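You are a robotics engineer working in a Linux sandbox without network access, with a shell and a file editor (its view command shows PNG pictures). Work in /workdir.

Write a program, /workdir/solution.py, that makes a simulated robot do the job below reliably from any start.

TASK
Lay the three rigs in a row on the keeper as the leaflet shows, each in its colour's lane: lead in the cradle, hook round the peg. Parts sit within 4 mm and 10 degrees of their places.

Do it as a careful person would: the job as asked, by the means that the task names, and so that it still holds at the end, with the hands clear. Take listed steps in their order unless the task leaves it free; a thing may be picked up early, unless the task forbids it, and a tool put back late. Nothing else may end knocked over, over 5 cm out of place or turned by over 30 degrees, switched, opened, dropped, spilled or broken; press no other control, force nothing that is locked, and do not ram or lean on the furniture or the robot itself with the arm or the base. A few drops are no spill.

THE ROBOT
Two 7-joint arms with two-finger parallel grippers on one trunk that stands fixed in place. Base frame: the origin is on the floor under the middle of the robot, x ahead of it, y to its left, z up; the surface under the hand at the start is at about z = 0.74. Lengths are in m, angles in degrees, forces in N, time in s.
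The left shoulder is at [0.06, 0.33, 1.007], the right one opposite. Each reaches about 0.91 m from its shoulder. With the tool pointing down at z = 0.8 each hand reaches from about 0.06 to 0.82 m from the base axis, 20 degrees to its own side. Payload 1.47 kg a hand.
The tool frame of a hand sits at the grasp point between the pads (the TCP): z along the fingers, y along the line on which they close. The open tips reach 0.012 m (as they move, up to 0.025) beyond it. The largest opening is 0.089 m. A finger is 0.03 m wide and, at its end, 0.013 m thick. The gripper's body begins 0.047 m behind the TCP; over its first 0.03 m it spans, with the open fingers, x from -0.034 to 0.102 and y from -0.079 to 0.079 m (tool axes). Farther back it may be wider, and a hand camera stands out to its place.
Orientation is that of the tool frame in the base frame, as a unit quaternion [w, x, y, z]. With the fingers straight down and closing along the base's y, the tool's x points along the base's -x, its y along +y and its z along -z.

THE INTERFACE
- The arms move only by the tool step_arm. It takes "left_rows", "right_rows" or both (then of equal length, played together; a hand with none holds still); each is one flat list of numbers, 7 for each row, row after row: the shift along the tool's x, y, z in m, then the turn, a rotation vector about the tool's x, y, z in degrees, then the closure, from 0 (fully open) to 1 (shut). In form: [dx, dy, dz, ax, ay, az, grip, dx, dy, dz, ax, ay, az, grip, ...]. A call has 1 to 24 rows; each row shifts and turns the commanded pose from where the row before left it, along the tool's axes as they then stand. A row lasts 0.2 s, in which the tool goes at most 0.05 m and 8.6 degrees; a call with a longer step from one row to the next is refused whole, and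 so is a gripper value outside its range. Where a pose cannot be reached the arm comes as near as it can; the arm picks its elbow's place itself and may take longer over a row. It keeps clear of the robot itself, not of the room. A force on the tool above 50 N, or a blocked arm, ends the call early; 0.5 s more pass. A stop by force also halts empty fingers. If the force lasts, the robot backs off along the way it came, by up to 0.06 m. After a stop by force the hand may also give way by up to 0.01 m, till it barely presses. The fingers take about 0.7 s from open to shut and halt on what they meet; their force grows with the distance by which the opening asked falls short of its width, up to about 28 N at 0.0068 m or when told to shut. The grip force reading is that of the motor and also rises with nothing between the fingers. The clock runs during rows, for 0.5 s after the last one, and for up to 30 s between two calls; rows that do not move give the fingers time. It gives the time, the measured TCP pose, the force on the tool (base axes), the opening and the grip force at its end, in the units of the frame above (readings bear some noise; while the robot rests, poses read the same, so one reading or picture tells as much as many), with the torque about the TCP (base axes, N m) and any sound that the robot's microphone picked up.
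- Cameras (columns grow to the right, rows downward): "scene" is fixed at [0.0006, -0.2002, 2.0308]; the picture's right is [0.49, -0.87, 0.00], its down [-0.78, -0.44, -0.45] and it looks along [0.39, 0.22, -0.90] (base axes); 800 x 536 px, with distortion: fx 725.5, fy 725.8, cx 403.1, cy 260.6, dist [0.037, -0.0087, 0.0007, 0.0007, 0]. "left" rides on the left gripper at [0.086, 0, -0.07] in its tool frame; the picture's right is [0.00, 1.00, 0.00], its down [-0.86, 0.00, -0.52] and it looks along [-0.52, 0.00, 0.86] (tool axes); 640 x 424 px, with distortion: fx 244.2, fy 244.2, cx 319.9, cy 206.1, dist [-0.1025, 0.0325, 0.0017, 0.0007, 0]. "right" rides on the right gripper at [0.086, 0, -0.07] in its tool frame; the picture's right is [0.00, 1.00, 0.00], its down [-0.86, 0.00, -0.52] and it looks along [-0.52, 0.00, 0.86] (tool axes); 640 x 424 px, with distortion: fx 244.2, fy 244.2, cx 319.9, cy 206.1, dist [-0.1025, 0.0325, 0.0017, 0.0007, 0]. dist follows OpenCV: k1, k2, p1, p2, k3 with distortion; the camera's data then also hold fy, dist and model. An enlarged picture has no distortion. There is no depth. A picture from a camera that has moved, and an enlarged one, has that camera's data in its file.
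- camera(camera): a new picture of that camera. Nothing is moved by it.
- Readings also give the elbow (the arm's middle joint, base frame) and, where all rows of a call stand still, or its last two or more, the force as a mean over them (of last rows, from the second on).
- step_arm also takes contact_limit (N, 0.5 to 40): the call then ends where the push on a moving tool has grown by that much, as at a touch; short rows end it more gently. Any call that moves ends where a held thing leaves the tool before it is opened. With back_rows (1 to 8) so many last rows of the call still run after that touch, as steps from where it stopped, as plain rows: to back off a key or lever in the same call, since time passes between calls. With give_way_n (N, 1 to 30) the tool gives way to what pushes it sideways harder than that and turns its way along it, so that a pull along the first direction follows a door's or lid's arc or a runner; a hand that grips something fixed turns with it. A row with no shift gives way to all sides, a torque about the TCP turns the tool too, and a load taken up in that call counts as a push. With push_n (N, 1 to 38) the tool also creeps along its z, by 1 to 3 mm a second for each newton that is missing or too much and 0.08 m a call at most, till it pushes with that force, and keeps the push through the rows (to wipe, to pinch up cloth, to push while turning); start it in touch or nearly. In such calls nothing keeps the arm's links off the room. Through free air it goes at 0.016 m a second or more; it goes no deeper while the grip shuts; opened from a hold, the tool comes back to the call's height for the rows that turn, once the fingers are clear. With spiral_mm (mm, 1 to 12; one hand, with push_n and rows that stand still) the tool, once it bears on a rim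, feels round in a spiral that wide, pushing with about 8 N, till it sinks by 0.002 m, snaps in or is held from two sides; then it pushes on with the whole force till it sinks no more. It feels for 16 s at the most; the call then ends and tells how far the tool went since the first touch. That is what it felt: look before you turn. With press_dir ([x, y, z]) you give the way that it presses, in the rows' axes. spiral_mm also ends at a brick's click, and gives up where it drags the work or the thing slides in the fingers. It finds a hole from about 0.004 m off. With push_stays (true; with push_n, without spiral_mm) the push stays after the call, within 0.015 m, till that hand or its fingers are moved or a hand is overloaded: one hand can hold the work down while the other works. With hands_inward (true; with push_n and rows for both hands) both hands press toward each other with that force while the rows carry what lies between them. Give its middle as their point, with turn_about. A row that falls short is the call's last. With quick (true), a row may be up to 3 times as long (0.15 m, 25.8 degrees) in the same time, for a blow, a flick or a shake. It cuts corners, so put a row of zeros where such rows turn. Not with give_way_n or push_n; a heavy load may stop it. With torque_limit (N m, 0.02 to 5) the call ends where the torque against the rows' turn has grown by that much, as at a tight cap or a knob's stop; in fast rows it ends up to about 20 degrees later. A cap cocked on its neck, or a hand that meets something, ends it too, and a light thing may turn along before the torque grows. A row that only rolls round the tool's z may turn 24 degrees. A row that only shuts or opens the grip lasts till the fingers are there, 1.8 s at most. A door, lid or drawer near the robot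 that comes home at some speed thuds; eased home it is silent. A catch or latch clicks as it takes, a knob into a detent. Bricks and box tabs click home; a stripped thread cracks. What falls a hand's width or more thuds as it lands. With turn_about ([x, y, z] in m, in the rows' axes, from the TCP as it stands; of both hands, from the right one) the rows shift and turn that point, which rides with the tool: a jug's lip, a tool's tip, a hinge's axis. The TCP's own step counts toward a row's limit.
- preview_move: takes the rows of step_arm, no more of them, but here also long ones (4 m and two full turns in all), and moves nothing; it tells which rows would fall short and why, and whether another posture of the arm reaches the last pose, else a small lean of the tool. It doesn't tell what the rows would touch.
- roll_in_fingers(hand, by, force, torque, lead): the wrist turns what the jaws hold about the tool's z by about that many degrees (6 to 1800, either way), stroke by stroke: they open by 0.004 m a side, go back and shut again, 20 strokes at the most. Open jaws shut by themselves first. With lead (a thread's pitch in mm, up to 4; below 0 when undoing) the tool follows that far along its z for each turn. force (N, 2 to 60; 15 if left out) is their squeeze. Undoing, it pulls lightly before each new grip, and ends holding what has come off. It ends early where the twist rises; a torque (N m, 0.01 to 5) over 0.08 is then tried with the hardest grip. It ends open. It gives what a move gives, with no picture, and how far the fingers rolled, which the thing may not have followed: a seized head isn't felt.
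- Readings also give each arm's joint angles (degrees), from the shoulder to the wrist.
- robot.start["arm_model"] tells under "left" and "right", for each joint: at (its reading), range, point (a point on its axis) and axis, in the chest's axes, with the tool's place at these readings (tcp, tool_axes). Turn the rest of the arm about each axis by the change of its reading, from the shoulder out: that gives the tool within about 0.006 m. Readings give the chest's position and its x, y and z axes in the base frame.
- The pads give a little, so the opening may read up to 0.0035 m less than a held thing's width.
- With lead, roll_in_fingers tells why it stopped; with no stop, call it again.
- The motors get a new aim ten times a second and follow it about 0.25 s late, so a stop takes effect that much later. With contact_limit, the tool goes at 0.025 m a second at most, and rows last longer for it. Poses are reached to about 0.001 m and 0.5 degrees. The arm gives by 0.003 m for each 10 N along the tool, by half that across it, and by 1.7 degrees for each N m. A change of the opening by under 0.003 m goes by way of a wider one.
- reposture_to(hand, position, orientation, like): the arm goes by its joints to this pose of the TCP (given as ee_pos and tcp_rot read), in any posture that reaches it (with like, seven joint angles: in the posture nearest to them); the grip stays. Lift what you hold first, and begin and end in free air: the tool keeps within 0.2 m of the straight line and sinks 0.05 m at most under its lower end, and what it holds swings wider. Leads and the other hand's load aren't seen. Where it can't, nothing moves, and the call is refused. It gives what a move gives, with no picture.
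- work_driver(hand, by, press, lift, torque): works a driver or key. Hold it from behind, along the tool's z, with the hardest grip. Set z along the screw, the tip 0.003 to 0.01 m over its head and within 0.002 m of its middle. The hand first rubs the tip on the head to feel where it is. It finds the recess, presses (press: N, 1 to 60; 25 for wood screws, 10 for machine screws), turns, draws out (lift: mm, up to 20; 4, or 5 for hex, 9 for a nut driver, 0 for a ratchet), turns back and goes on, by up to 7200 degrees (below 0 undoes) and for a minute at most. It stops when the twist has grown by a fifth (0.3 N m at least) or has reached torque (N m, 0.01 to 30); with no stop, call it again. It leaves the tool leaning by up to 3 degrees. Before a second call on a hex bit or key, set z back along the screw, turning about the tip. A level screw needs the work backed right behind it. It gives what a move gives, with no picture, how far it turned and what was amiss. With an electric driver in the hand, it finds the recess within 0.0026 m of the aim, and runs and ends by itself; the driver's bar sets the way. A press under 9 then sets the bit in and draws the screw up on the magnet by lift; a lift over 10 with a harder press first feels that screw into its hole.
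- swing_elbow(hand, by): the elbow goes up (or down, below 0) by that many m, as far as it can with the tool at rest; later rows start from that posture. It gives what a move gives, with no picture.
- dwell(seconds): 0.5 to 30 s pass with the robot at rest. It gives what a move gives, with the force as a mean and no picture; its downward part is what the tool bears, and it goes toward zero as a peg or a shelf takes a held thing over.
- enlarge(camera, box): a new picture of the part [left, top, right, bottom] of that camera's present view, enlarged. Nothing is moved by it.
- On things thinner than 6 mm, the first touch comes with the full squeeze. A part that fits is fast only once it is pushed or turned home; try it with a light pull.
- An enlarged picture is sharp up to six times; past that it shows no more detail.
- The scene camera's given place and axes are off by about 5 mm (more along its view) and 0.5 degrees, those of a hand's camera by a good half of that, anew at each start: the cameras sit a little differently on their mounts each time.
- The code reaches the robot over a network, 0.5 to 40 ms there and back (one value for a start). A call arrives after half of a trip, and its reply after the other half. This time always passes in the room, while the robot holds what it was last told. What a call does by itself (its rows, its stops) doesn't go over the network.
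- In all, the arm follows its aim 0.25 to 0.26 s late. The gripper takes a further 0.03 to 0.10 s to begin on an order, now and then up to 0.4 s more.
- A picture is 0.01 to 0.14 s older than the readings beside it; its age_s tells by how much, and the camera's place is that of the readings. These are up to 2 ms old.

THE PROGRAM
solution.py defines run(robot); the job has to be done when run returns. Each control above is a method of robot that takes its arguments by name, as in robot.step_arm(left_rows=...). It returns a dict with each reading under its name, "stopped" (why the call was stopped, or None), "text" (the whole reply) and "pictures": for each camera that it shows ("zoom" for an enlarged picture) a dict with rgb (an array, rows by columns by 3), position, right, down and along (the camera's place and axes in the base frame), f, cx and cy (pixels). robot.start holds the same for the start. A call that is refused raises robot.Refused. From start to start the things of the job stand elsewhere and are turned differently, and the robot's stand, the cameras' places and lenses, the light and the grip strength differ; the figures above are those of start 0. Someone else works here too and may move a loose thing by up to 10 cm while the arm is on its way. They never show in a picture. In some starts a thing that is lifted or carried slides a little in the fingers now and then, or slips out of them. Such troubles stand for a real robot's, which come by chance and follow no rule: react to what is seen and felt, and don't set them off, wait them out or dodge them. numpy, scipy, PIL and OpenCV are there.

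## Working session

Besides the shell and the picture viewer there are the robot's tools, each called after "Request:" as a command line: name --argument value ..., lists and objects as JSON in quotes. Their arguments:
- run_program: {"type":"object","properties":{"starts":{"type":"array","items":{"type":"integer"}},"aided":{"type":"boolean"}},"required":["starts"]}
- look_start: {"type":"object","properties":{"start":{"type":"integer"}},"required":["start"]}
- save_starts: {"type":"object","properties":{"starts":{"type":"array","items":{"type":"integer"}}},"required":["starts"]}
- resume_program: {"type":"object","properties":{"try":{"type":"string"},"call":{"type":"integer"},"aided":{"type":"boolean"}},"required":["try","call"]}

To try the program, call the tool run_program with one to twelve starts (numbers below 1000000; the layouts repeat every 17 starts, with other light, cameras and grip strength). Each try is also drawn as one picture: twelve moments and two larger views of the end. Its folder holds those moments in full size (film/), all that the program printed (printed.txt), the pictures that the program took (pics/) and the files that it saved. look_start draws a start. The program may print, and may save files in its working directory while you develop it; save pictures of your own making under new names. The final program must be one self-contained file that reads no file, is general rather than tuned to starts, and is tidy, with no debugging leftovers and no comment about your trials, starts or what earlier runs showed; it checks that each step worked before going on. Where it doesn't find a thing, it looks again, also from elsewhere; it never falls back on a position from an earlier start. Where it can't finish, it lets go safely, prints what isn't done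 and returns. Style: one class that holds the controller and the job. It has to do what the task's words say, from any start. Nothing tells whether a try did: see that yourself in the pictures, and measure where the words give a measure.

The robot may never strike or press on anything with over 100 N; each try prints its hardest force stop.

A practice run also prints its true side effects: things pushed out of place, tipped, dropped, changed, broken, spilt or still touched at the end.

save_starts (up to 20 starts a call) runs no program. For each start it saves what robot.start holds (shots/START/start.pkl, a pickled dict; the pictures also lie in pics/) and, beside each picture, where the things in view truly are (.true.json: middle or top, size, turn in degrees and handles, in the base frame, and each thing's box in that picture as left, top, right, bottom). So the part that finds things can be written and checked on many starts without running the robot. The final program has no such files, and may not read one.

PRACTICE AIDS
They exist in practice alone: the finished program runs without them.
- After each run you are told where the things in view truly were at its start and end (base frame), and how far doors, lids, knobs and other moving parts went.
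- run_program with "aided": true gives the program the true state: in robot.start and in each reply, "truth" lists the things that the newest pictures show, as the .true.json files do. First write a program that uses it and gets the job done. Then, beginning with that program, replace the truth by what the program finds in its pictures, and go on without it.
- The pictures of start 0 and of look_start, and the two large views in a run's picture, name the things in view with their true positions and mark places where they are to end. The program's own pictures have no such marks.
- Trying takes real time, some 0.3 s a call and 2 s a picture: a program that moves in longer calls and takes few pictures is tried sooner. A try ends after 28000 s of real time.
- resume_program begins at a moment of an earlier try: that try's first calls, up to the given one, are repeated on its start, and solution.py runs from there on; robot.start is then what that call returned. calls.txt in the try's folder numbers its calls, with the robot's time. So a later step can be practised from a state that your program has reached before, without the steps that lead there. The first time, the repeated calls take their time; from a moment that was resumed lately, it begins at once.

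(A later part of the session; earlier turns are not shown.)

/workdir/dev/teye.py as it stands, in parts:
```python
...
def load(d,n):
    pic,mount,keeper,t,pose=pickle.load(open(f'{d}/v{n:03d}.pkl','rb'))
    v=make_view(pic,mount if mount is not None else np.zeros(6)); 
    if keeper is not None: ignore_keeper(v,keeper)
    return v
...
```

```bash
cd /workdir; sed -n 1129,1554p solution.py
```

```text
    def roll_over(self, hand, pose):
        """Roll a hook's bead under the finger tips toward its proper side; returns its new pose."""
        turn = min((RESTING_ROLL - pose[5]) % 360, 125)
        stroke = -2 * RADIUS["hook"] * np.radians(turn + 10) * axes(np.r_[pose[:4], 0, 0])[:, 1]
        ends = pose[:3] + np.outer([-0.25, 0.75], stroke)
        yaw = min(pose[3] + 90, pose[3] - 90, key=lambda yaw: abs(wrap(yaw - self.heading(hand, pose)))
                  + 180 * (not all(self.camera_is_clear(np.r_[end, yaw, 0, 0]) for end in ends)))
        self.rub(hand, "hook", np.r_[place(pose, [-0.005, 0, 0]), pose[3:]], stroke, yaw)
        return np.r_[pose[:3] + stroke / 2, pose[3], 0, pose[5] + turn]

    def put_down(self, hand, colour, kind, held, spot):
        """Lay the held part at a level pose; a hook is tilted toward its resting roll."""
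        resting = 0.0
        if kind == "hook":
            resting = 180 - RESTING_ROLL if abs(wrap(held[5] - RESTING_ROLL)) > 105 else RESTING_ROLL
        along = np.cos(np.radians(held[3]))
        tilt = along * np.array([np.clip(-held[4], -15, 15), np.clip(wrap(resting - held[5]), -30, 30)])
        target = np.r_[spot[:3], spot[3] - held[3], tilt]
        target = compose(self.leaned(hand, target)[0], np.r_[-held[:3], 0, 0, 0])
        fingers = place(target, [[x, y, 0] for x in (-0.015, 0.015) for y in (-0.026, 0.026)])
        part = place(compose(target, held), OUTLINE[kind])
        target[2] += spot[2] - RADIUS[kind] - min(fingers[:, 2].min(), part[:, 2].min())
        self.glide(hand, target + 0.02 * UP, speed=0.1)
        if self.holds(hand, kind):
            self.lower(hand, target - 0.012 * UP)
            self.rise(hand, 0.001)
        self.at[colour].pop(kind, None)
        if self.holds(hand, kind):
            self.at[colour][kind] = compose(self.pose(hand), held)
        self.release(hand, kind)

    def move_eye(self, hand, kind, held, yaw, legs, **options):
        """Move the held part's eye along legs of point, speed and ease; False if it is lost or stopped."""
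        eye = place(held, EYE[kind])
        for point, speed, ease in legs:
            target = self.leaned(hand, compose(np.r_[point, yaw, 0, 0], np.r_[-eye, 0, 0, 0]))[0]
            self.mind_elbow(hand, target)
            if not (self.holds(hand, kind) and self.glide(hand, target, speed, ease, eye, **options)):
                return False
        return self.holds(hand, kind)

    def hoist(self, hand, colour, kind, held, yaw, goal):
        """Lift a rig by the held part till the other one hangs free, and carry it to above a point.

        Moves with the rig hanging are eased over one period of its swing, so that it does not swing.
        """
        start = place(compose(self.pose(hand), held), EYE[kind])
        below = self.at[colour].get(OTHER[kind], start)[:3].copy()
        out = below[:2] - self.shoulder(hand)[:2]
        below[:2] -= unit(out) * max(np.linalg.norm(out) - 0.64, 0)
        below[0] = max(below[0], self.keeper[0] - EDGE_GAP + 0.04)
        below[1] = max(below[1], self.turning_line(hand, yaw) + abs(EYE[kind][0]))
        self.at[colour], self.seated[colour] = {}, set()
        if not self.move_eye(hand, kind, held, self.pose(hand)[3],
                             [(start + [0, 0, 0.04], 0.05, 2), (below + [0, 0, 0.17], 0.12, 2)]):
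            return False
        turned = compose(np.r_[below + [0, 0, 0.17], yaw, 0, 0], np.r_[-place(held, EYE[kind]), 0, 0, 0])
        high = KEEPER_TOP + HANG[kind] + 0.05
        route = [(np.r_[below[:2], high], 0.05, 5)]
        if below[1] > goal[1] + 0.35:
            route += [(np.r_[goal[0], goal[1] + 0.3, high], 0.2, 5)]
        return (self.travel(hand, turned, self.swivel_for(hand, [turned]))
                and self.move_eye(hand, kind, held, yaw, route + [(np.r_[goal[:2], high], 0.2, 5)]))

    def land(self, hand, colour, kind, held, landing, way):
        """Lay the hanging part down on a point so that it falls the given way."""
        route = [(landing - 0.008 * way + [0, 0, HANG[kind] + 0.008], 0.06, 5)]
        route += [(landing + run * way + [0, 0, height], 0.06, 2) for run, height in TOPPLE[kind]]
        if not self.move_eye(hand, kind, held, self.pose(hand)[3], route):
            return False
        heading = np.degrees(np.arctan2(way[1], way[0])) + 180 * (kind == "lead")
        self.at[colour][OTHER[kind]] = np.r_[landing + 0.032 * way + [0, 0, 0.008], heading, 0, 0]
        self.topples[colour] += kind == "hook"
        return True

    def lay_down(self, hand, colour, kind, held, spot):
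        """Lay a part down from on high; moving ahead as it sinks, a hook trails its braid clear of itself."""
        self.turn_to(hand, spot[3] - held[3])
        if self.move_eye(hand, kind, held, spot[3] - held[3], [(place(spot, EYE[kind] + TRAIL[kind]), 0.08, 2)]):
            self.put_down(hand, colour, kind, held, spot)
            return kind in self.at[colour]
        return self.abandon(hand, kind)

    def abandon(self, hand, kind):
        """Set down whatever the hand still holds, right below it."""
        if self.holds(hand, kind):
            pose = self.pose(hand)
            self.glide(hand, np.r_[pose[:2], min(pose[2], PART_LEVEL + 0.04), pose[3:]], speed=0.08)
            self.lower(hand, np.r_[pose[:2], PART_LEVEL - 0.015, pose[3:]], speed=0.02)
        self.release(hand, kind)
        return False

    # ------------------------------------------------------------ the job

    def seat_of(self, colour, kind):
        return compose(self.keeper, SEAT[kind] + [LANES[colour], 0, 0, 0, 0, 0])

    def stage_of(self, colour, kind):
        """Where a part waits. A hook on the table is drawn along by its lead, which straightens the braid."""
        near = kind == "hook" and (colour == "red" or "lead" in self.seated[colour])
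        return compose(self.keeper, NEAR_STAGE[colour] if near else STAGE[kind])

    def tether(self, colour):
        """From the eye of a seated lead to that of its hook."""
        return place(self.at[colour]["hook"], EYE["hook"]) - place(self.seat_of(colour, "lead"), EYE["lead"])

    def hand_for(self, pose):
        """The right hand if it reaches, else the one that has to lean less."""
        leans = {hand: self.leaned(hand, np.r_[pose[:3], 0, 0, 0])[1] for hand in ("right", "left")}
        return "right" if leans["right"] <= 4 else min(leans, key=leans.get)

    def free_layout(self, hand, kind):
        """The landing, the way of falling and the held part's pose at the clearest place within reach."""
        clutter = clutter_map(self.views[:2], self.keeper)
        best, least = None, np.inf
        for x in np.arange(-0.08, 0.081, 0.02):
            for y in np.arange(0.23, 0.55, 0.02):
                for way in COMPASS[::4]:
                    ends = np.array([[x, y], [x, y] - 0.19 * way])
                    spot, landing = place(self.keeper, np.c_[ends, [-0.003, -0.003]])
                    far = max(np.linalg.norm((point - self.shoulder(each))[:2]) for point in (spot, landing)
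                              for each in {hand, "right"})
                    if abs(ends[1, 0]) > 0.10 or ends[1, 1] < 0.21:
                        continue
                    cost = clutter(ends) + 20 * max(far - 0.64, 0)
                    if cost < least:
                        best, least = (landing, spot), cost
        landing, spot = best
        x, y, _ = (landing - spot) * np.sign(EYE[kind][0])
        return landing, unit(spot - landing), np.r_[spot + [0, 0, RADIUS[kind]], np.degrees(np.arctan2(y, x)), 0, 0]

    def keeper_layout(self, colour, kind, held, hanging):
        """The landing, the way of falling and the held part's pose for laying a rig out by the keeper.

        A lead keeps its spin as it hangs, so it lies with its eye upright if it falls along the plane
        in which that eye stood when it was lifted.
        """
        heading = -90
        if kind == "hook":
            heading = np.clip(105 + wrap(2 * (hanging[3] + hanging[5] - self.keeper[3] - 105)) / 2, 70, 150)
        way = axes(np.array([0, 0, 0, self.keeper[3] + heading, 0, 0]))[:, 0]
        # A hook held back to front hangs its rig beyond the hand, which needs room by the wall.
        landing = LANDING[OTHER[kind]] + [0, 0.04 * (kind == "hook" and held[3] != 0), 0]
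        return place(self.keeper, landing) - 0.03 * way, way, self.stage_of(colour, kind)

    def fetch(self, colour, kind, aside=False):
        """Bring a rig by one part to the keeper, or aside, where the left hand leaves it for the right."""
        hand = self.hand_for(self.at[colour][kind])
        self.use(hand)
        rough, pose = self.at[colour][kind], self.examine(hand, colour, kind)
        if pose is None or self.misses > 2:
            self.misses += 1
            if self.misses > 1:
                self.tease(hand, colour, rough)
            return False
        held, way_out = self.pick(hand, colour, kind, pose, 0.005)
        if held is None:
            return False
        if way_out is not None:
            # Held by its top only, it is moved away from what kept a finger up.
            self.seated[colour] = set()
            spot = pose[:3] + 0.024 * way_out
            if spot[0] < self.keeper[0] - EDGE_GAP:
                spot = pose[:3] + [0.06, 0, 0.009]
            self.shift(hand, colour, kind, held, np.r_[spot, pose[3], 0, 0])
            return False
        aside, hanging = aside or hand == "left", self.at[colour].get(OTHER[kind], pose)
        landing, way, spot = (self.free_layout(hand, kind) if aside
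                              else self.keeper_layout(colour, kind, held, hanging))
        carried = self.hoist(hand, colour, kind, held, spot[3] - held[3] if aside else self.keeper[3] + 90, landing)
        if carried and not aside:
            self.follow_keeper(self.look(hand, self.keeper[:3], 0.19), 0.008)
            landing, way, spot = self.keeper_layout(colour, kind, held, hanging)
        if carried and self.land(hand, colour, kind, held, landing, way):
            return self.lay_down(hand, colour, kind, held, spot)
        return self.abandon(hand, kind)

    def seat_lead(self, colour):
        """Take the lead of a rig that lies by the keeper and lay it in its cradle.

        One that lies with its eye askew is put back, turned so that toppling it anew rights it.
        Where the braid lies over the hook, the rig is first lifted by the lead, which takes it off.
        """
        self.use("right")
        if self.examine("right", colour, "hook") is None:
            return False
        if self.fouled:
            del self.at[colour]["lead"]
            self.survey(colour)
            if "lead" in self.at[colour]:
                self.fetch(colour, "lead")
            return False
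        pose = self.examine("right", colour, "lead")
        held, way_out = (None, None) if pose is None else self.pick("right", colour, "lead", pose, 0.004)
        if held is None:
            return False
        self.rise("right", 0.04, speed=0.06)
        seat, spot, askew = self.seat_of(colour, "lead"), self.stage_of(colour, "lead"), 0
        ready = way_out is None and held[3] == 0 and self.holds("right", "lead")
        if ready and self.topples[colour] < MOST_TOPPLES:
            askew = self.eye_roll(compose(self.pose("right"), self.in_hand("right", colour, "lead", held)))
        if ready and not askew:
            # Brought in from the front, the lead keeps the braid off the cradles.
            self.lift_and_turn("right", seat[3])
            way_in = place(seat, EYE["lead"] + [[0.03, 0, 0.045], [0, 0, 0.04]])
            if self.move_eye("right", "lead", held, seat[3], [(point, 0.08, 2) for point in way_in]):
                line = self.tether(colour)
                self.at[colour]["hook"][:2] -= unit(line)[:2] * max(np.linalg.norm(line) - TETHER, 0)
                return self.set_in(colour, "lead", held)
        spot += [0, -0.025 * bool(askew), 0, 10 - askew, 0, 0]
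        self.shift("right", colour, "lead", held, spot)
        if askew and "lead" in self.at[colour]:
            # The next topple is aimed past the eye's plane, by turns more and less.
            self.at[colour]["lead"][5] = askew * (1.5, 1.25)[self.topples[colour] % 2]
        return bool(askew)

    def seat_hook(self, colour):
        """Take the hook of a rig whose lead is seated and lay it round its peg."""
        self.use("right")
        pose = self.examine("right", colour, "hook")
        if pose is None:
            return False
        if self.fouled:
            return self.fetch(colour, "hook")
        spot, upright = self.stage_of(colour, "hook"), abs(wrap(pose[5] - RESTING_ROLL)) < 22
        has_room = np.linalg.norm(pose[:3] - spot[:3]) < 0.035 or (
            local(self.keeper, pose[:3])[0] > 0.13 and np.linalg.norm(self.tether(colour)) < TETHER + 0.009)
        if 120 < pose[5] % 360 < 325 and has_room:
            self.at[colour]["hook"] = self.roll_over("right", pose)
            return False
        held, way_out = self.pick("right", colour, "hook", pose, 0.002)
        if held is None:
            return False
        # On an arc round the lead the braid is lifted off any post that it lies behind.
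        seat = self.seat_of(colour, "hook")
        arc = place(self.keeper, [[LANES[colour], y, z] for y, z in ((0.015, 0.14), (0.068, 0.095), (0.084, 0.04))])
        self.rise("right", 0.03, speed=0.06)
        self.move_eye("right", "hook", held, self.pose("right")[3], [(arc[0], 0.12, 2)])
        if upright and way_out is None and held[3] == 0:
            self.turn_to("right", seat[3])
            if self.move_eye("right", "hook", held, seat[3], [(point, 0.025, 1) for point in arc], contact_limit=2.5):
                return self.set_in(colour, "hook", held) and self.check(colour, "lead")
            self.move_eye("right", "hook", held, seat[3], [(arc[0], 0.06, 2)])
        self.lay_down("right", colour, "hook", held, spot)
        return False

    def set_in(self, colour, kind, held):
        """Set the part that the right hand holds near its place into it, and check the result."""
        seat = self.seat_of(colour, kind)

        def hand_pose():
            """With the tips on the posts; a hook's bend dips over the peg."""
            hand = np.r_[seat[:3], seat[3] - held[3], 0, 0]
            point, goal = np.zeros(3), seat[:3]
            if kind == "hook":
                hand[4:] = np.clip(6 - held[4], -5, 12), np.clip(2 - held[5], -8, 8)
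                point, goal = BEND, place(seat, BEND)
            hand[:2] += (goal - place(compose(hand, held), point))[:2]
            hand[2] = self.keeper[2] + POST_TOP[kind]
            return hand

        self.at[colour].pop(kind, None)
        self.mind_elbow("right", hand_pose())
        self.glide("right", hand_pose() + 0.018 * UP, speed=0.06)
        caught, self.nudges = True, 0
        if self.holds("right", kind):
            # The fingers keep the part straight and in their middle.
            held = np.where([1, 0, 1, 0, 1, 1], self.in_hand("right", colour, kind, held), held)
            self.glide("right", hand_pose() + 0.014 * UP, speed=0.05)
            caught = self.lower("right", hand_pose() - 0.001 * UP, speed=0.008) > 0.003
        self.release("right", kind)
        if self.check(colour, kind) and kind == "lead" and (caught or any(abs(self.at[colour][kind][4:]) > [3.5, 5])):
            return self.nudge(colour, kind)
        return kind in self.seated[colour]

    def nearly_seated(self, colour, kind):
        off = relative(self.seat_of(colour, kind), self.at[colour][kind])
        return (np.abs(off) < [0.03 if kind == "lead" else 0.012, 0.007, 0.012, 25, 30, 45]).all()

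    def nudge(self, colour, kind):
        """Press home a part that has caught on the rim of its place; a lead may roll onto another face.

        A hook's point may rest on the peg's shoulder unseen, so a seated hook's bead is rolled toward it.
        """
        self.use("right")
        pose, seat = self.at[colour][kind], self.seat_of(colour, kind)
        self.approach("right", np.r_[pose[:3], seat[3:]] + 0.05 * UP)
        overroll = OVERROLL * (kind == "hook" and kind in self.seated[colour])
        stroke = place(seat, [0, -overroll, RADIUS[kind]]) - place(pose, [0, 0, RADIUS[kind]])
        self.rub("right", kind, pose, stroke * [1, 1, 0], seat[3])
        self.nudges += 1
        if self.check(colour, kind) and self.seated[colour] == {"lead"} and self.topples[colour] < MOST_TOPPLES:
            self.approach("right", seat + 0.025 * UP)
            self.at[colour]["lead"][5] = self.eye_roll(self.at[colour]["lead"])
            if self.at[colour]["lead"][5]:
                self.seated[colour] = set()
        return kind in self.seated[colour]

    def check(self, colour, kind):
        """Measure whether a part sits in its place; a doubt is settled by looks from elsewhere."""
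        self.seated[colour].discard(kind)
        self.at[colour].pop(kind, None)
        for back, asides in ((0.03, (-0.03, 0.03)), (0.015, (0.045, 0)), (0.045, (-0.045, 0.01))):
            seat, views = self.seat_of(colour, kind), []
            for aside in asides:
                self.approach("right", compose(seat, np.array([back * np.sign(EYE[kind][0]), aside, 0.06, 0, 0, 0])))
                views.append(self.look("right", place(seat, BEND / 2 * (kind == "hook")), 0.045))
            fit, sure = measure_part(views, colour, kind, seat, favour=0.15)
            if fit is not None:
                self.at[colour][kind] = fit.pose
            off = relative(seat, fit.pose) if sure else np.full(6, np.inf)
            if np.linalg.norm(off[:3]) < 0.0035 and all(np.abs([np.linalg.norm(off[3:5]), off[5]]) < MOST_TILT[kind]):
                self.seated[colour].add(kind)
                self.nudges = 0
                return True
            if not self.follow_keeper(self.look_down("right", self.keeper[:3], 0.12, (0, 0.11, 0.21), 90, -3), 0.003):
                self.find_keeper()
            self.use("right")
        return False

    def loose(self, colour):
        """The parts of a rig that have been found and are not seated."""
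        return [kind for kind in ("hook", "lead") if kind in self.at[colour] and kind not in self.seated[colour]]

    def handle(self, colour, failures):
        """The part to lift a rig by: the hook, or in turns the lead when that keeps failing."""
        loose = self.loose(colour)
        return loose[-1 if failures % 6 > 3 else 0]

    def laid_out(self, colour):
        """Whether a rig lies spread out by the keeper, so that its lead can go straight to the cradle."""
        hook, lead = self.at[colour]["hook"], self.at[colour]["lead"]
        near = np.linalg.norm(self.tether(colour)) < TETHER
        staged = np.linalg.norm(hook[:3] - self.stage_of(colour, "hook")[:3]) < 0.05
        return (near or staged) and np.linalg.norm(hook[:3] - lead[:3]) > 0.11 and (np.abs(lead[4:]) < [25, 45]).all()

    def step(self, colour, failures):
        """Take the next step that a rig needs; returns whether it brought the rig further."""
        kind = "hook" if "lead" in self.seated[colour] else "lead"
        caught = kind in self.at[colour] and self.nearly_seated(colour, kind)
        if caught and self.nudges < MOST_NUDGES:
            return self.nudge(colour, kind)
        if kind == "hook" and failures < 8:
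            return self.seat_hook(colour)
        if len(self.loose(colour)) == 2 and not caught and failures < 3 and self.laid_out(colour):
            return self.seat_lead(colour)
        return self.fetch(colour, self.handle(colour, failures))

    def draw_back(self, colour):
        """Take a lead off any braid that it lies across, by moving it its length toward its eye."""
        hand = self.hand_for(self.at[colour]["lead"])
        self.use(hand)
        pose = self.examine(hand, colour, "lead")
        if pose is not None and self.fouled:
            held, _ = self.pick(hand, colour, "lead", pose, 0.004)
            if held is not None:
                self.shift(hand, colour, "lead", held, np.r_[place(pose, [0.045, 0, 0]), pose[3], 0, 0])

    def uncover(self, colour):
        """Lay aside any rig whose hook lies on this one's braid and would be caught up by it."""
        self.at[colour] = {}
        self.survey(colour)
        if len(self.at[colour]) < 2:
            return
        ends = np.array([place(self.at[colour]["hook"], EYE["hook"]), self.at[colour]["lead"][:3]])
        view = self.look_down("right", ends.mean(0), 0.17, (0, -0.03, 0.40))
        braid, views = trace_braid(view, ends), self.views + [view]
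        for other in (each for each in LANES if each != colour and not self.seated[each]):
            self.at[other] = match_parts(views, other, {})
            if "hook" not in self.at[other] or not meets_braid(view, braid, self.at[other]["hook"]):
                continue
            self.at[colour] = {}
            if "lead" in self.at[other]:
                self.draw_back(other)
            for failures in range(8):
                if len(self.at[other]) < 2:
                    self.survey(other)
                if not self.loose(other) or self.fetch(other, self.handle(other, failures), aside=True):
                    break

    def lay(self, colour):
        """Work on a rig until its lead and then its hook are seated, or it is not to be found."""
        if not self.seated[colour]:
            self.uncover(colour)
        failures = fruitless = 0
        for _ in range(MOST_STEPS):
            if len(self.seated[colour]) == 2 or fruitless == 3:
                break
            if len(self.at[colour]) < 2:
                self.survey(colour)
            if not self.loose(colour):
                fruitless += 1
                continue
            failures = 0 if self.step(colour, failures) else failures + 1
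            if len(self.seated[colour]) == 2:
                self.nudge(colour, "hook")

    def work(self):
        self.park("left")
        self.find_keeper()
        for _ in range(3):
            for colour in LANES:
                self.lay(colour)
            if all([self.check(colour, kind) for colour in LANES for kind in ("lead", "hook")]):
                break

    def run(self):
        """Do the job, with a fresh beginning after a fault, and leave the hands empty and clear."""
        for _ in range(2):
            try:
                self.work()
                break
            except Exception as error:
                print(f"Interrupted: {error!r}")
                for hand, kind in product(SIDE, BODY):
                    if self.holds(hand, kind):
                        self.abandon(hand, kind)
        for hand in SIDE:
            self.park(hand)
        for colour, kind in product(LANES, ("lead", "hook")):
            if kind not in self.seated[colour]:
                print(f"Not done: the {colour} {kind} is not in its place.")


def run(robot):
    RigJob(robot).run()
```

View /workdir/runs/044_start241/film.png

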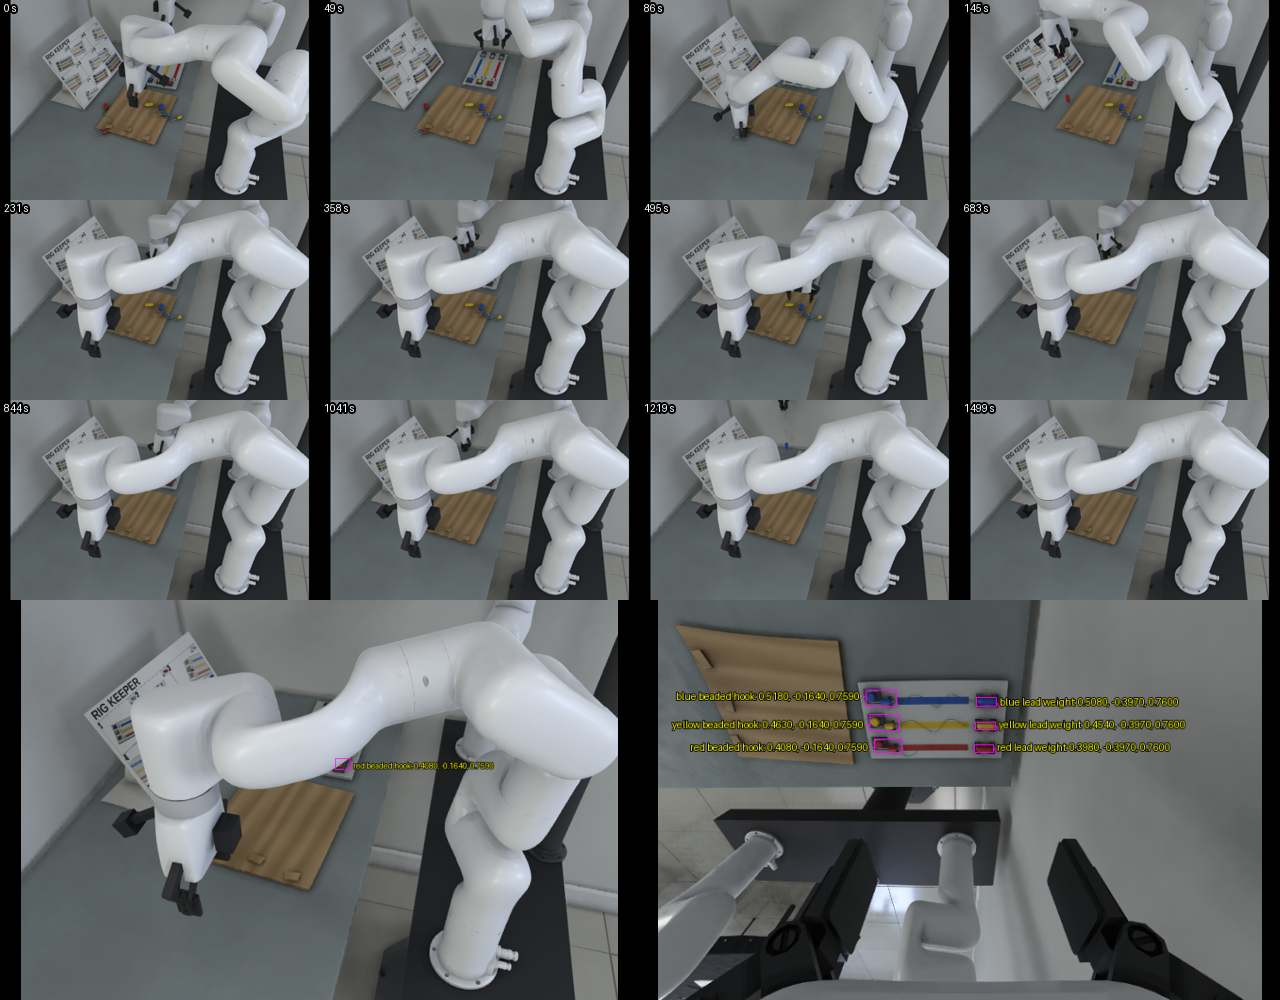

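```bash
cd /workdir; ls dev; ls runs/044_start241/pics | wc -l; ls runs/044_start241/film; cat runs/044_start241/pics/$(ls runs/044_start241/pics | grep json | sed -n 20p); echo; cat dev/p3_debug.py | head -80; cat runs/043_start219/printed.txt | head -20; head -30 runs/043_start219/solution.py
```

```text
all.sh
base.py
cal_old.py
cam.py
e1.py
e2.py
e3.py
ed.py
ends.py
ends2.py
final_a.py
final_b.py
lg.sh
mk.sh
mont.py
ov.py
p10_hook.py
p11_roll.py
p12_point.py
p1_c10.py
p1_c11a.py
p1_c12a.py
p1_c5.py
p1_c6.py
p1_c7.py
p1_c8.py
p1_c9.py
p1_v3.py
p1_vision.py
p2_c10.py
p2_c11a.py
p2_c12a.py
p2_c12b.py
p2_c13a.py
p2_c5.py
p2_c6.py
p2_c7.py
p2_c8.py
p2_c9.py
p2_hookfirst.py
p2_job.py
p2_leadfirst.py
p2_old.py
p3_debug.py
p4_red.py
p5_exp.py
p6_drop.py
p7_weave.py
p8_heap.py
p9_ring.py
raw.py
seq.py
show.py
side.py
sm.py
sol_035.py
t1.py
t2.py
t3.py
t4.py
t5.py
t6.py
t7.py
t8.py
t9.py
t_across.py
t_across2.py
t_hookroll.py
t_keep.py
t_ring.py
t_roll.py
ta.py
tb.py
tc.py
tcov.py
td.py
te.py
teye.py
teye2.py
tk.py
tle.py
top.py
tt.py
v.py
z.py
354
00_0s.png
01_49s.png
02_86s.png
03_145s.png
04_231s.png
05_358s.png
06_495s.png
07_683s.png
08_844s.png
09_1041s.png
10_1219s.png
11_1499s.png
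{"position": [0.5311, -0.1597, 0.9044], "right": [0.5238, 0.8518, 0.0027], "down": [0.7289, -0.4499, 0.516], "along": [0.4406, -0.2683, -0.8566], "f": 468.9, "cx": 326.9, "cy": 322.1, "age_s": 0.019}


# ================= development only =================
import functools, pickle, time as _time, traceback
np.set_printoptions(precision=4, suppress=True, linewidth=200)
CAP = 2400
_log = open("log.txt", "w"); _job = None; _depth = [0]; _truth = {}; _n = [0]
def _p(*a): print(f"{_job.state['clock']:6.1f}", " " * _depth[0], *a, file=_log, flush=True)
def _f(x):
    if isinstance(x, np.ndarray) and x.shape == (6,): return "[%.4f %.4f %.4f %.1f %.1f %.1f]" % tuple(x)
    if isinstance(x, SimpleNamespace) and hasattr(x, "misfit"): return f"{_f(x.pose)} m{x.misfit*1000:.2f} w{x.wire:.2f}" + (f" e{x.eye:.2f}" if hasattr(x, "eye") else "")
    if isinstance(x, tuple): return " ".join(_f(y) for y in x)
    if isinstance(x, (str, float, int, bool, type(None))): return str(x)
    if isinstance(x, np.ndarray) and x.size in (2, 3): return str(x)
    return "."
def _tr(colour, kind):
    t = _truth.get(colour + (" beaded hook" if kind == "hook" else " lead weight"))
    if not t: return ""
    a = np.radians(t["yaw"]); c = np.array(t["centre"])
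    if kind == "hook": c = c + 0.0122 * np.array([np.cos(a), np.sin(a), 0]) - 0.0092 * np.array([-np.sin(a), np.cos(a), 0]) * np.cos(np.radians(t["tilt"]))
    return f"TRUE {c.round(4)} {wrap(t['yaw'] + 180):.0f} t{t['tilt']}"
def _wrap(name):
    fn = getattr(RigJob, name)
    def w(self, *a, **k):
        _p(name, *[_f(x) for x in a]); _depth[0] += 1
        try: r = fn(self, *a, **k)
        finally: _depth[0] -= 1
        _p(" ->", _f(r) if name != "survey" else {k: _f(v) for k, v in self.at[a[0]].items()}); return r
    setattr(RigJob, name, w)
for _m in "draw_back tease drag feel calibrate survey examine in_hand pick put_down hoist land fetch seat_hook set_in check shift rub nudge roll_over seat_lead abandon follow_keeper".split():
    if hasattr(RigJob, _m): _wrap(_m)
_look = RigJob.look
def _look2(self, hand, point, half):
    if self.state['clock'] > CAP: raise TimeoutError
    v = _look(self, hand, point, half); _n[0] += 1; v.n = _n[0]
    t = _rep[0].get("truth") or []; t = t["things"] if isinstance(t, dict) else t
    _truth.update({x["name"]: x for x in t})
    pickle.dump((_rep[0]["pictures"]["zoom"], self.mount.get(hand), self.keeper, t, self.pose(hand)), open(f"v{v.n:03d}.pkl", "wb"))
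    return v
RigJob.look = _look2
_fit = fit_part
def fit_part(views, colour, kind, pose, *a):
    r = _fit(views, colour, kind, pose, *a)
    if depth(views[0], pose[:3]) < 0.3:
        _p("fit", [v.n for v in views], colour, kind, _f(r), _tr(colour, kind))
        for v in views:
            im = v.rgb[..., ::-1].copy()
            cv2.polylines(im, [cv2.convexHull(np.clip(project(v, place(r.pose, BODY[kind])), -5000, 5000).round().astype(np.int32))], True, (255, 0, 255), 1)
            for u in np.clip(project(v, place(r.pose, WIRE)), -5000, 5000) if kind == "hook" else []: cv2.circle(im, tuple(int(x) for x in u.round()), 2, (0, 255, 0), -1)
            cv2.imwrite(f"v{v.n:03d}.jpg", im)
    return r
_fk = fit_keeper
def fit_keeper(views, *a):
    r = _fk(views, *a); _p("keeper", views[-1].n, _f(r[1]), (r[0][:3] * 1000).round(1), np.degrees(r[0][3:]).round(2), f"{r[2]*1000:.2f}", _truth.get("rig keeper", {}).get("centre")); return r
for _m in ("follow", "reposture"):
    def _mk(fn, name):
        def w(self, hand, path, *a, **k):
            r = fn(self, hand, path, *a, **k); end = np.atleast_2d(path)[-1]; d = self.pose(hand) - end
            q = self.state[hand + "_joint angles"]
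            if self.state["stopped"] or (name == "follow" and np.linalg.norm(d[:3]) > 0.003) or abs(q[2]) > 50 or (hand == "right" and self.crowding(hand, [self.pose(hand)], q[2]) > 0.062):
                _p(name, hand, str(self.state["stopped"]).split(": ")[-1][:22], _f(self.pose(hand)), "off", (d[:3] * 1000).round(1), "F", self.state[hand + "_contact_force"], "w", self.state[hand + "_width"], "J3", q[2], "cr %.3f" % self.crowding(hand, [self.pose(hand)], q[2]))
            return r
        return w
    setattr(RigJob, _m, _mk(getattr(RigJob, _m), _m))
_rep = [None]
class _Spy:
    def __init__(s, r): s._r = r
    def __getattr__(s, n): return getattr(s._r, n)
    def enlarge(s, **k): _rep[0] = s._r.enlarge(**k); return _rep[0]
def run(robot):
    global _job
    _job = RigJob(_Spy(robot))
    try: TEST(_job) if "TEST" in globals() else _job.run()
    except Exception: _p(traceback.format_exc()); print("EXCEPTION")
    print("t", _job.state["clock"], "pics", _n[0], {c: sorted(s) for c, s in _job.seated.items()})
_rr = ring_roll
def ring_roll(view, pose):
    r = _rr(view, pose); _p("RING", view.n, r, _tr(_col[0], "lead")); return r
_col = [None]; _lay = RigJob.lay
def _lay2(self, colour): _col[0] = colour; return _lay(self, colour)
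None
clock: 724.9
left_ee_pos: [0.4497, 0.5203, 1.0799]
left_tcp_rot: [0.0, 1.0, 0.002, 0.0]
left_contact_force: [-0.1, -0.1, 0.6]
left_ft_torque: [0.05, -0.02, 0.03]
left_width: 0.0885
left_finger_force: 0.1
left_joint angles: [-22.7, -8.8, -3.0, 107.9, -0.5, 80.8, -25.3]
left_elbow: [0.066, 0.337, 1.3055]
right_ee_pos: [0.3231, 0.0665, 0.7653]
right_tcp_rot: [-0.001, 0.888, 0.459, 0.0]
right_contact_force: [0.9, 0.1, 2.5]
right_ft_torque: [-0.05, -0.06, 0.01]
right_width: 0.0
right_finger_force: 22.3
right_joint angles: [42.0, 21.5, 14.1, 127.2, -9.5, 32.1, 8.5]
right_elbow: [0.1652, -0.2167, 1.261]
right joints allow a turn about the tool's z of: [210.0, -220.0]
chest position: [-0.0001, 0.0, 1.0071]
def run(robot):
    print(robot.start["stopped"]); print(robot.start["text"][:1500])
    robot.camera(camera="right"); robot.camera(camera="scene")
```

```bash
cd /workdir; cat dev/seq.py; python3 dev/seq.py runs/044_start241 2>&1 | head -200
```

```text
import sys,json,glob,numpy as np
d=f'/workdir/runs/{sys.argv[1]}'
calls=[l.split() for l in open(d+'/calls.txt')]
js=sorted(glob.glob(d+'/pics/*_zoom.json')); k=0; last=0; line=''
for c in calls:
    t=float(c[1]); n=c[3]
    if n=='enlarge':
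        j=json.load(open(js[k])); p=np.array(j['position']); a=np.array(j['along']); 
        print(f"{line} | {c[0]} t{t:.0f} {js[k].split('/')[-1][:3]} cam {p[0]:.2f} {p[1]:.2f} {p[2]:.2f}"); line=''; k+=1
    else: line+=('R' if n[0]=='r' else '')+f'{t-last:.1f} '
    last=t
print(line)
Traceback (most recent call last):
  File "/workdir/dev/seq.py", line 3, in <module>
    calls=[l.split() for l in open(d+'/calls.txt')]
                              ~~~~^^^^^^^^^^^^^^^^
FileNotFoundError: [Errno 2] No such file or directory: '/workdir/runs/runs/044_start241/calls.txt'
```

```bash
cd /workdir; cat > dev/seq2.py <<'E'
import sys,json,glob,numpy as np
d=f'/workdir/runs/{sys.argv[1]}'
calls=[l.split() for l in open(d+'/calls.txt')]
js=sorted(glob.glob(d+'/pics/*_zoom.json'),key=lambda s:int(s.split('/')[-1].split('_')[0])); k=0; last=0; line=''
for c in calls:
    t=float(c[1]); n=c[3]
    if n=='enlarge':
        j=json.load(open(js[k])); p=np.array(j['position'])
        print(f"{line}|{c[0]} t{t:.0f} p{js[k].split('/')[-1].split('_')[0]} {p[0]:.2f} {p[1]:.2f} {p[2]:.2f}"); line=''; k+=1
    else: line+=('R' if n[0]=='r' else '')+f'{t-last:.1f} '
    last=t
print(line)
E
python3 dev/seq2.py 044_start241
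```

```text
R3.3 R2.5 0.9 |4 t7 p005 0.45 -0.17 1.19
1.5 1.0 |7 t9 p008 0.45 -0.24 1.09
1.7 0.9 |10 t12 p012 0.45 -0.17 0.96
1.3 R2.4 0.9 |14 t16 p017 0.50 -0.28 1.05
R2.8 1.1 0.9 |18 t21 p021 0.45 -0.39 0.96
1.2 1.7 0.9 |22 t25 p026 0.45 -0.30 1.02
R5.5 0.9 |25 t32 p030 0.39 0.15 1.21
R1.5 0.9 |28 t34 p033 0.51 0.15 1.21
2.9 0.9 |31 t38 p037 0.62 0.13 1.15
R3.9 R1.1 R1.1 R1.2 R4.4 0.9 |38 t50 p046 0.37 -0.06 1.05
R1.5 0.9 |41 t53 p049 0.41 -0.04 1.11
R2.9 1.3 1.0 |45 t58 p054 0.63 0.32 0.90
1.3 0.9 |48 t60 p057 0.66 0.28 0.90
2.0 1.6 0.7 1.1 0.7 0.7 1.6 1.5 2.0 3.4 1.5 1.3 0.9 |62 t79 p074 0.63 0.34 0.90
1.4 0.9 |65 t81 p078 0.66 0.30 0.90
3.1 1.4 0.7 1.1 0.7 0.8 1.5 1.5 2.0 3.3 1.5 1.5 R4.4 1.5 0.9 |81 t107 p098 0.55 0.29 0.90
1.4 0.9 |84 t110 p101 0.57 0.25 0.90
5.3 R6.4 1.5 1.0 |89 t124 p108 0.55 0.30 0.90
1.3 0.9 |92 t126 p111 0.58 0.33 0.90
3.1 2.2 0.7 0.9 1.0 2.4 3.1 R0.9 5.1 2.9 2.9 3.3 3.4 2.9 2.1 2.4 1.2 0.9 0.7 1.5 1.5 R4.3 R1.3 R1.0 R1.5 R1.1 R1.1 1.3 0.9 |122 t184 p147 0.34 0.18 0.91
1.4 0.9 |125 t186 p151 0.37 0.22 0.91
1.9 2.6 1.3 0.9 2.0 2.6 R1.6 4.9 3.1 R1.2 3.7 1.0 |138 t213 p166 0.63 -0.29 1.14
3.4 3.3 3.4 2.9 2.1 2.6 1.1 0.9 0.7 1.5 1.7 R1.2 1.3 0.9 |153 t240 p183 0.44 -0.18 0.92
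1.4 0.9 |156 t242 p186 0.49 -0.19 0.92
1.9 R1.5 R1.4 1.5 0.9 |162 t249 p193 0.54 -0.34 0.90
1.3 1.0 |165 t252 p196 0.57 -0.33 0.90
1.8 2.3 0.7 0.9 0.9 1.8 0.9 |173 t261 p205 0.53 -0.33 0.88
1.0 |175 t262 p207 0.53 -0.33 0.88
3.8 R2.8 1.9 1.3 2.7 1.2 0.9 0.7 1.5 1.6 R1.3 R1.2 1.3 0.9 |190 t285 p223 0.44 -0.18 0.91
1.4 0.9 |193 t287 p227 0.49 -0.19 0.91
3.0 2.4 0.8 0.9 0.9 2.0 R1.2 2.8 R1.0 5.0 2.6 0.9 |206 t311 p241 0.63 -0.29 1.15
3.4 3.4 3.4 2.9 2.1 2.8 1.1 0.9 0.7 1.5 1.4 0.9 |219 t335 p255 0.44 -0.18 0.91
1.4 0.9 |222 t338 p258 0.49 -0.19 0.91
R1.7 R1.1 R1.2 1.3 R1.5 R1.4 1.5 0.9 |231 t348 p268 0.54 -0.33 0.90
1.2 0.9 |234 t350 p271 0.57 -0.33 0.90
1.7 2.3 0.7 1.0 0.9 1.7 0.9 |242 t359 p280 0.55 -0.29 0.88
1.0 |244 t360 p282 0.55 -0.29 0.88
3.0 R1.4 4.1 R1.4 1.4 1.7 0.9 |252 t374 p290 0.40 -0.31 0.88
1.4 2.8 0.9 0.7 1.5 1.4 0.9 |260 t384 p299 0.43 -0.28 0.91
1.4 0.9 |263 t386 p302 0.37 -0.28 0.91
2.5 1.7 |266 t390 p305 0.44 -0.18 0.91
1.4 0.9 |269 t393 p308 0.49 -0.19 0.91
R2.9 1.7 2.4 3.3 1.5 1.4 R2.6 1.3 0.9 |279 t411 p319 0.45 -0.18 0.91
1.4 0.9 |282 t413 p322 0.50 -0.18 0.91
2.4 2.3 0.7 1.1 0.9 1.5 R1.3 2.4 0.7 3.4 3.0 1.3 0.9 |296 t435 p337 0.38 -0.08 0.86
1.4 2.6 0.9 0.7 1.6 1.3 0.9 |304 t444 p346 0.43 -0.12 0.91
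1.4 0.9 |307 t447 p349 0.37 -0.12 0.91
2.0 R1.4 R1.3 1.3 0.9 |313 t454 p355 0.43 -0.28 0.91
1.4 0.9 |316 t456 p358 0.37 -0.28 0.91
1.7 R1.5 R1.2 1.3 1.5 2.4 2.1 1.5 1.4 0.9 |327 t471 p370 0.43 -0.12 0.91
1.3 0.9 |330 t474 p373 0.37 -0.12 0.91
2.0 R2.0 1.0 |334 t479 p377 0.39 0.15 1.21
R1.3 0.9 |337 t481 p380 0.51 0.15 1.21
R2.9 0.9 |340 t485 p383 0.38 0.02 1.15
R6.5 1.3 1.0 |344 t493 p387 0.36 -0.02 0.91
1.3 0.9 |347 t496 p391 0.41 -0.02 0.91
1.8 2.4 0.7 0.9 0.9 2.2 1.5 1.3 0.9 0.7 1.5 1.4 R4.2 0.9 |362 t517 p406 0.39 0.15 1.21
R1.6 0.9 |365 t519 p409 0.39 0.02 1.21
R3.4 1.3 0.9 |369 t525 p414 0.44 0.13 0.91
1.4 0.9 |372 t527 p417 0.44 0.08 0.91
R4.3 1.7 2.6 0.7 0.9 0.9 2.6 2.2 R1.3 4.7 3.0 3.0 3.4 3.6 3.0 2.2 2.8 1.2 0.9 0.7 1.5 1.6 R1.7 0.9 |397 t579 p443 0.39 0.15 1.21
1.7 0.9 |400 t581 p447 0.51 0.15 1.21
R3.8 1.3 1.0 |404 t587 p451 0.34 0.10 0.91
1.4 0.9 |407 t590 p454 0.36 0.06 0.91
2.0 2.3 0.8 0.9 0.9 1.9 2.6 R3.1 4.7 3.0 R1.2 4.0 0.9 |421 t618 p469 0.60 -0.30 1.14
3.5 3.4 3.3 2.6 2.1 2.4 1.1 0.9 0.7 1.6 1.3 0.9 |434 t642 p482 0.57 -0.10 0.91
1.4 0.9 |437 t644 p485 0.61 -0.11 0.91
3.9 0.9 |440 t649 p489 0.58 -0.10 0.91
1.3 1.0 |443 t651 p492 0.62 -0.10 0.91
1.7 R1.1 R1.6 2.1 0.9 |449 t659 p498 0.59 -0.30 0.90
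1.4 0.9 |452 t661 p501 0.63 -0.32 0.90
1.9 2.3 0.7 1.0 0.9 1.7 0.9 |460 t670 p509 0.65 -0.29 0.88
1.1 |462 t671 p511 0.65 -0.29 0.88
2.7 R2.4 1.2 1.3 2.5 1.1 1.0 0.7 1.5 1.6 R1.7 R1.8 1.3 0.9 |477 t693 p527 0.58 -0.10 0.90
1.4 0.9 |480 t695 p530 0.63 -0.10 0.90
1.9 1.3 0.8 1.1 0.8 0.7 1.5 1.5 2.5 3.3 1.5 1.3 0.9 |494 t714 p544 0.56 -0.09 0.90
1.4 0.9 |497 t717 p547 0.60 -0.09 0.90
2.6 2.5 0.7 0.9 0.9 2.0 R1.2 3.0 R1.1 5.0 2.6 0.9 |510 t740 p561 0.61 -0.30 1.15
3.5 3.4 3.4 2.3 2.2 2.5 1.2 0.9 0.7 1.3 1.2 1.7 0.9 |524 t765 p576 0.57 -0.10 0.91
1.4 0.9 |527 t768 p579 0.61 -0.11 0.91
2.0 R1.3 R0.9 1.5 0.9 |533 t774 p585 0.57 -0.31 0.90
1.3 1.0 |536 t777 p588 0.62 -0.31 0.90
1.8 2.1 0.8 0.9 0.9 1.7 1.0 |544 t786 p596 0.60 -0.28 0.88
1.0 |546 t787 p598 0.60 -0.28 0.88
2.8 3.2 1.9 1.7 0.9 |552 t797 p604 0.45 -0.31 0.88
1.3 2.7 0.9 0.8 1.5 1.4 0.9 |560 t807 p613 0.48 -0.28 0.91
1.9 R1.1 1.3 1.0 |565 t812 p618 0.42 -0.28 0.91
R1.5 1.4 R1.8 R2.2 1.3 0.9 |572 t821 p625 0.53 -0.14 0.90
1.4 0.9 |575 t824 p628 0.58 -0.14 0.90
3.0 2.4 0.7 0.9 1.0 1.5 R1.4 3.3 R1.4 1.2 3.3 3.0 1.2 1.0 |590 t849 p644 0.45 -0.08 0.86
1.5 2.7 0.9 0.7 1.5 1.4 0.9 |598 t858 p652 0.48 -0.12 0.91
1.3 1.0 |601 t861 p655 0.42 -0.12 0.91
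1.8 R1.3 R1.0 1.3 0.9 |607 t867 p661 0.48 -0.28 0.91
1.5 0.9 |610 t869 p664 0.42 -0.28 0.91
1.7 R1.9 R1.2 2.1 1.5 2.3 2.2 1.5 1.3 0.9 |621 t886 p675 0.48 -0.12 0.91
1.4 0.9 |624 t888 p679 0.42 -0.12 0.91
1.9 R2.5 1.7 |628 t894 p683 0.39 0.15 1.21
R1.4 0.9 |631 t897 p686 0.51 0.15 1.21
R2.4 0.9 |634 t900 p689 0.39 -0.12 1.21
R1.9 0.9 |637 t903 p692 0.51 -0.12 1.21
2.6 0.9 |640 t906 p695 0.61 -0.13 1.15
R5.5 1.4 0.9 |644 t914 p699 0.58 -0.21 0.90
1.3 0.9 |647 t916 p702 0.62 -0.23 0.90
1.8 R1.3 1.3 0.9 |652 t922 p707 0.54 -0.12 0.91
1.3 1.0 |655 t924 p710 0.58 -0.11 0.91
1.6 2.2 0.7 0.9 0.9 1.7 0.9 |663 t933 p718 0.60 -0.12 0.89
1.1 |665 t934 p720 0.60 -0.12 0.89
3.9 R2.9 4.3 1.3 2.8 1.1 0.9 0.7 1.5 1.7 R2.5 R2.5 1.3 1.0 |680 t962 p736 0.58 -0.21 0.90
1.3 0.9 |683 t964 p739 0.61 -0.23 0.90
3.1 2.3 0.7 0.8 0.9 0.9 2.0 2.9 R5.2 5.0 2.5 1.0 |696 t992 p753 0.62 -0.30 1.14
3.4 3.3 3.4 2.6 2.1 2.7 1.1 1.0 0.7 1.5 1.3 0.9 |709 t1016 p766 0.57 -0.10 0.90
1.4 0.9 |712 t1018 p769 0.61 -0.11 0.90
1.8 R1.3 R1.2 1.5 0.9 |718 t1025 p775 0.55 -0.32 0.90
1.4 0.9 |721 t1027 p778 0.59 -0.32 0.90
1.8 2.3 0.9 0.9 1.7 0.9 |728 t1036 p785 0.57 -0.28 0.88
1.1 |730 t1037 p787 0.57 -0.28 0.88
2.2 R2.3 1.1 1.3 2.5 1.1 0.9 0.8 1.5 1.5 R1.9 R1.0 2.1 0.9 |745 t1058 p803 0.56 -0.10 0.90
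1.3 0.9 |748 t1060 p806 0.61 -0.10 0.90
1.9 2.7 0.7 1.1 0.9 1.8 R1.2 3.0 R0.9 4.9 2.6 0.9 |761 t1083 p819 0.63 -0.29 1.15
3.5 3.4 3.4 2.7 2.4 2.7 1.2 0.9 0.7 1.5 1.3 0.9 |774 t1107 p833 0.57 -0.10 0.90
1.4 0.9 |777 t1110 p836 0.61 -0.11 0.90
3.0 R1.5 R1.3 1.5 0.9 |783 t1118 p842 0.54 -0.33 0.90
1.4 0.9 |786 t1120 p845 0.57 -0.32 0.90
1.8 2.3 0.7 0.9 0.9 2.1 1.1 1.4 1.7 1.3 0.7 1.5 1.6 R1.0 R1.1 R1.7 0.9 |804 t1143 p863 0.51 -0.12 1.21
2.5 0.9 |807 t1146 p866 0.51 -0.24 1.21
R1.4 R1.8 2.0 1.0 |812 t1152 p871 0.54 -0.13 0.90
1.3 1.0 |815 t1155 p874 0.57 -0.10 0.90
2.0 R1.1 R1.7 2.3 0.9 |821 t1163 p881 0.52 -0.33 0.90
1.2 0.9 |824 t1165 p884 0.56 -0.32 0.90
1.8 2.3 0.7 1.3 0.9 1.8 0.9 |832 t1174 p892 0.54 -0.30 0.88
1.0 |834 t1176 p894 0.54 -0.30 0.88
2.8 R1.5 1.1 1.4 2.5 1.1 0.9 0.8 1.5 1.6 R1.1 R1.9 1.5 0.9 |849 t1196 p909 0.53 -0.15 0.90
1.5 1.7 |852 t1199 p912 0.56 -0.11 0.90
3.1 2.5 0.9 0.9 2.0 R1.2 3.1 R1.5 5.0 2.6 0.9 |864 t1223 p925 0.61 -0.30 1.15
3.5 3.3 3.4 2.4 2.1 2.7 1.1 1.0 0.7 1.5 1.3 0.9 |877 t1247 p938 0.57 -0.10 0.90
1.3 0.9 |880 t1249 p941 0.61 -0.11 0.90
4.1 R1.8 R0.9 2.3 0.9 |886 t1259 p947 0.57 -0.31 0.90
1.5 0.9 |889 t1262 p950 0.62 -0.31 0.90
1.9 2.2 0.7 0.7 0.9 0.9 1.7 0.9 |898 t1272 p959 0.62 -0.28 0.88
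1.1 |900 t1273 p961 0.62 -0.28 0.88
2.2 2.4 1.8 1.4 0.9 |906 t1281 p967 0.51 -0.31 0.88
1.2 3.0 0.9 0.8 1.5 1.3 0.9 |914 t1291 p976 0.54 -0.28 0.91
1.5 0.9 |917 t1293 p979 0.48 -0.28 0.91
1.8 1.5 2.6 2.1 1.5 1.5 0.9 |925 t1305 p987 0.54 -0.28 0.91
1.5 0.9 |928 t1308 p990 0.48 -0.28 0.92
1.6 0.9 |931 t1310 p993 0.51 -0.31 0.88
2.7 R1.3 R1.2 1.3 0.9 |937 t1318 p999 0.51 -0.20 0.90
2.2 0.9 |940 t1321 p1002 0.53 -0.16 0.90
3.2 2.5 3.4 2.3 1.5 R2.5 1.3 0.9 |949 t1338 p1011 0.56 -0.11 0.90
1.3 1.0 |952 t1340 p1014 0.60 -0.10 0.90
R2.5 1.7 2.6 3.0 1.6 1.5 R2.6 1.4 0.9 |962 t1358 p1025 0.59 -0.10 0.90
1.3 0.9 |965 t1360 p1028 0.63 -0.11 0.90
1.8 2.3 0.7 0.9 0.9 1.5 2.4 1.2 3.8 3.0 1.3 0.9 |978 t1381 p1041 0.50 -0.08 0.86
1.4 2.7 0.9 0.7 1.5 1.3 0.9 |986 t1391 p1049 0.54 -0.12 0.91
1.4 0.9 |989 t1393 p1052 0.48 -0.12 0.91
3.3 1.3 0.9 |993 t1398 p1056 0.45 -0.17 0.96
2.5 0.9 |996 t1402 p1059 0.46 -0.10 0.91
1.4 0.9 |999 t1404 p1062 0.50 -0.10 0.91
4.3 R1.8 R1.0 2.1 0.9 |1005 t1414 p1068 0.54 -0.28 0.91
1.5 0.9 |1008 t1417 p1071 0.48 -0.28 0.91
2.0 R1.1 R1.0 1.3 1.5 2.5 2.3 1.6 1.3 0.9 |1019 t1432 p1083 0.54 -0.12 0.91
1.4 0.9 |1022 t1434 p1086 0.48 -0.12 0.91
3.2 R1.6 R1.1 1.3 0.9 |1028 t1442 p1092 0.43 -0.28 0.91
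1.4 0.9 |1031 t1445 p1095 0.37 -0.28 0.92
1.7 R1.4 R1.3 1.4 0.9 |1037 t1452 p1101 0.43 -0.12 0.91
1.4 0.9 |1040 t1454 p1104 0.37 -0.12 0.91
R2.0 1.3 R1.3 R1.4 1.3 0.9 |1047 t1462 p1111 0.48 -0.28 0.91
1.4 0.9 |1050 t1464 p1114 0.42 -0.28 0.91
1.8 R1.2 R1.2 1.3 1.0 |1056 t1471 p1120 0.48 -0.12 0.91
1.3 0.9 |1059 t1473 p1123 0.42 -0.12 0.91
1.8 R1.8 R1.0 2.1 0.9 |1065 t1481 p1129 0.54 -0.28 0.91
1.5 0.9 |1068 t1483 p1132 0.48 -0.28 0.91
1.9 R1.1 R1.1 1.3 0.9 |1074 t1489 p1138 0.54 -0.12 0.91
1.4 0.9 |1077 t1492 p1141 0.48 -0.12 0.91
3.2 R1.4 R1.2 R1.3 
```

```bash
cd /workdir; sed -n 936,950p runs/044_start241/calls.txt; python3 - <<'E'
import cv2,numpy as np
d='runs/044_start241/pics/'
ims=[cv2.resize(cv2.imread(d+f'{n}_zoom.png'),(640,424)) for n in (999,1002,1011,1014)]
cv2.imwrite('/tmp/a.png',np.vstack([np.hstack(ims[:2]),np.hstack(ims[2:])]))
E
python3 dev/seq2.py 042_start219 | grep -n "3\.[2-9] [12]\.[0-9]" | head -40
```

```text
936 1317.5 s step_arm
937 1317.5 s enlarge
938 1319.7 s step_arm
939 1320.6 s step_arm
940 1320.6 s enlarge
941 1323.8 s step_arm
942 1326.3 s step_arm
943 1329.7 s step_arm
944 1332.0 s step_arm
945 1333.5 s step_arm
946 1336.0 s reposture_to
947 1337.3 s step_arm
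948 1338.2 s step_arm
949 1338.2 s enlarge
950 1339.5 s step_arm
14:2.1 2.5 0.8 0.9 0.9 2.5 2.5 R6.9 4.7 3.6 2.9 3.3 3.3 2.9 2.2 2.9 1.1 0.9 0.7 1.6 1.5 R4.5 R1.3 R2.0 R1.4 R1.1 1.3 1.0 |77 t129 p096 0.54 -0.02 0.91
17:3.5 3.3 3.4 2.7 2.1 2.7 1.1 0.9 0.7 1.5 1.8 R1.1 1.3 1.0 |108 t187 p133 0.45 -0.18 0.92
50:3.5 3.4 R1.3 3.3 3.4 2.3 2.8 1.1 0.9 0.7 1.5 1.4 0.9 |314 t480 p356 0.57 -0.10 0.90
59:3.4 3.4 3.4 2.6 2.1 2.5 1.1 1.0 0.7 1.5 1.3 1.0 |377 t572 p422 0.57 -0.10 0.90
65:2.2 3.4 1.7 1.8 0.9 |405 t605 p451 0.45 -0.31 0.88
82:2.0 2.1 0.7 1.1 0.8 0.7 1.0 0.9 1.9 0.7 1.5 1.4 2.5 3.6 1.5 1.3 0.9 |511 t739 p561 0.32 0.14 0.90
85:3.4 3.4 3.4 2.6 2.1 2.7 1.2 1.3 0.7 1.5 1.5 0.9 |541 t795 p593 0.57 -0.10 0.90
94:3.4 3.4 3.4 2.4 2.1 2.7 1.1 1.0 0.7 1.5 1.3 1.0 |606 t889 p660 0.57 -0.10 0.90
105:R3.5 1.9 2.5 3.3 1.6 1.5 R2.5 1.3 0.9 |664 t961 p719 0.57 -0.11 0.90
```

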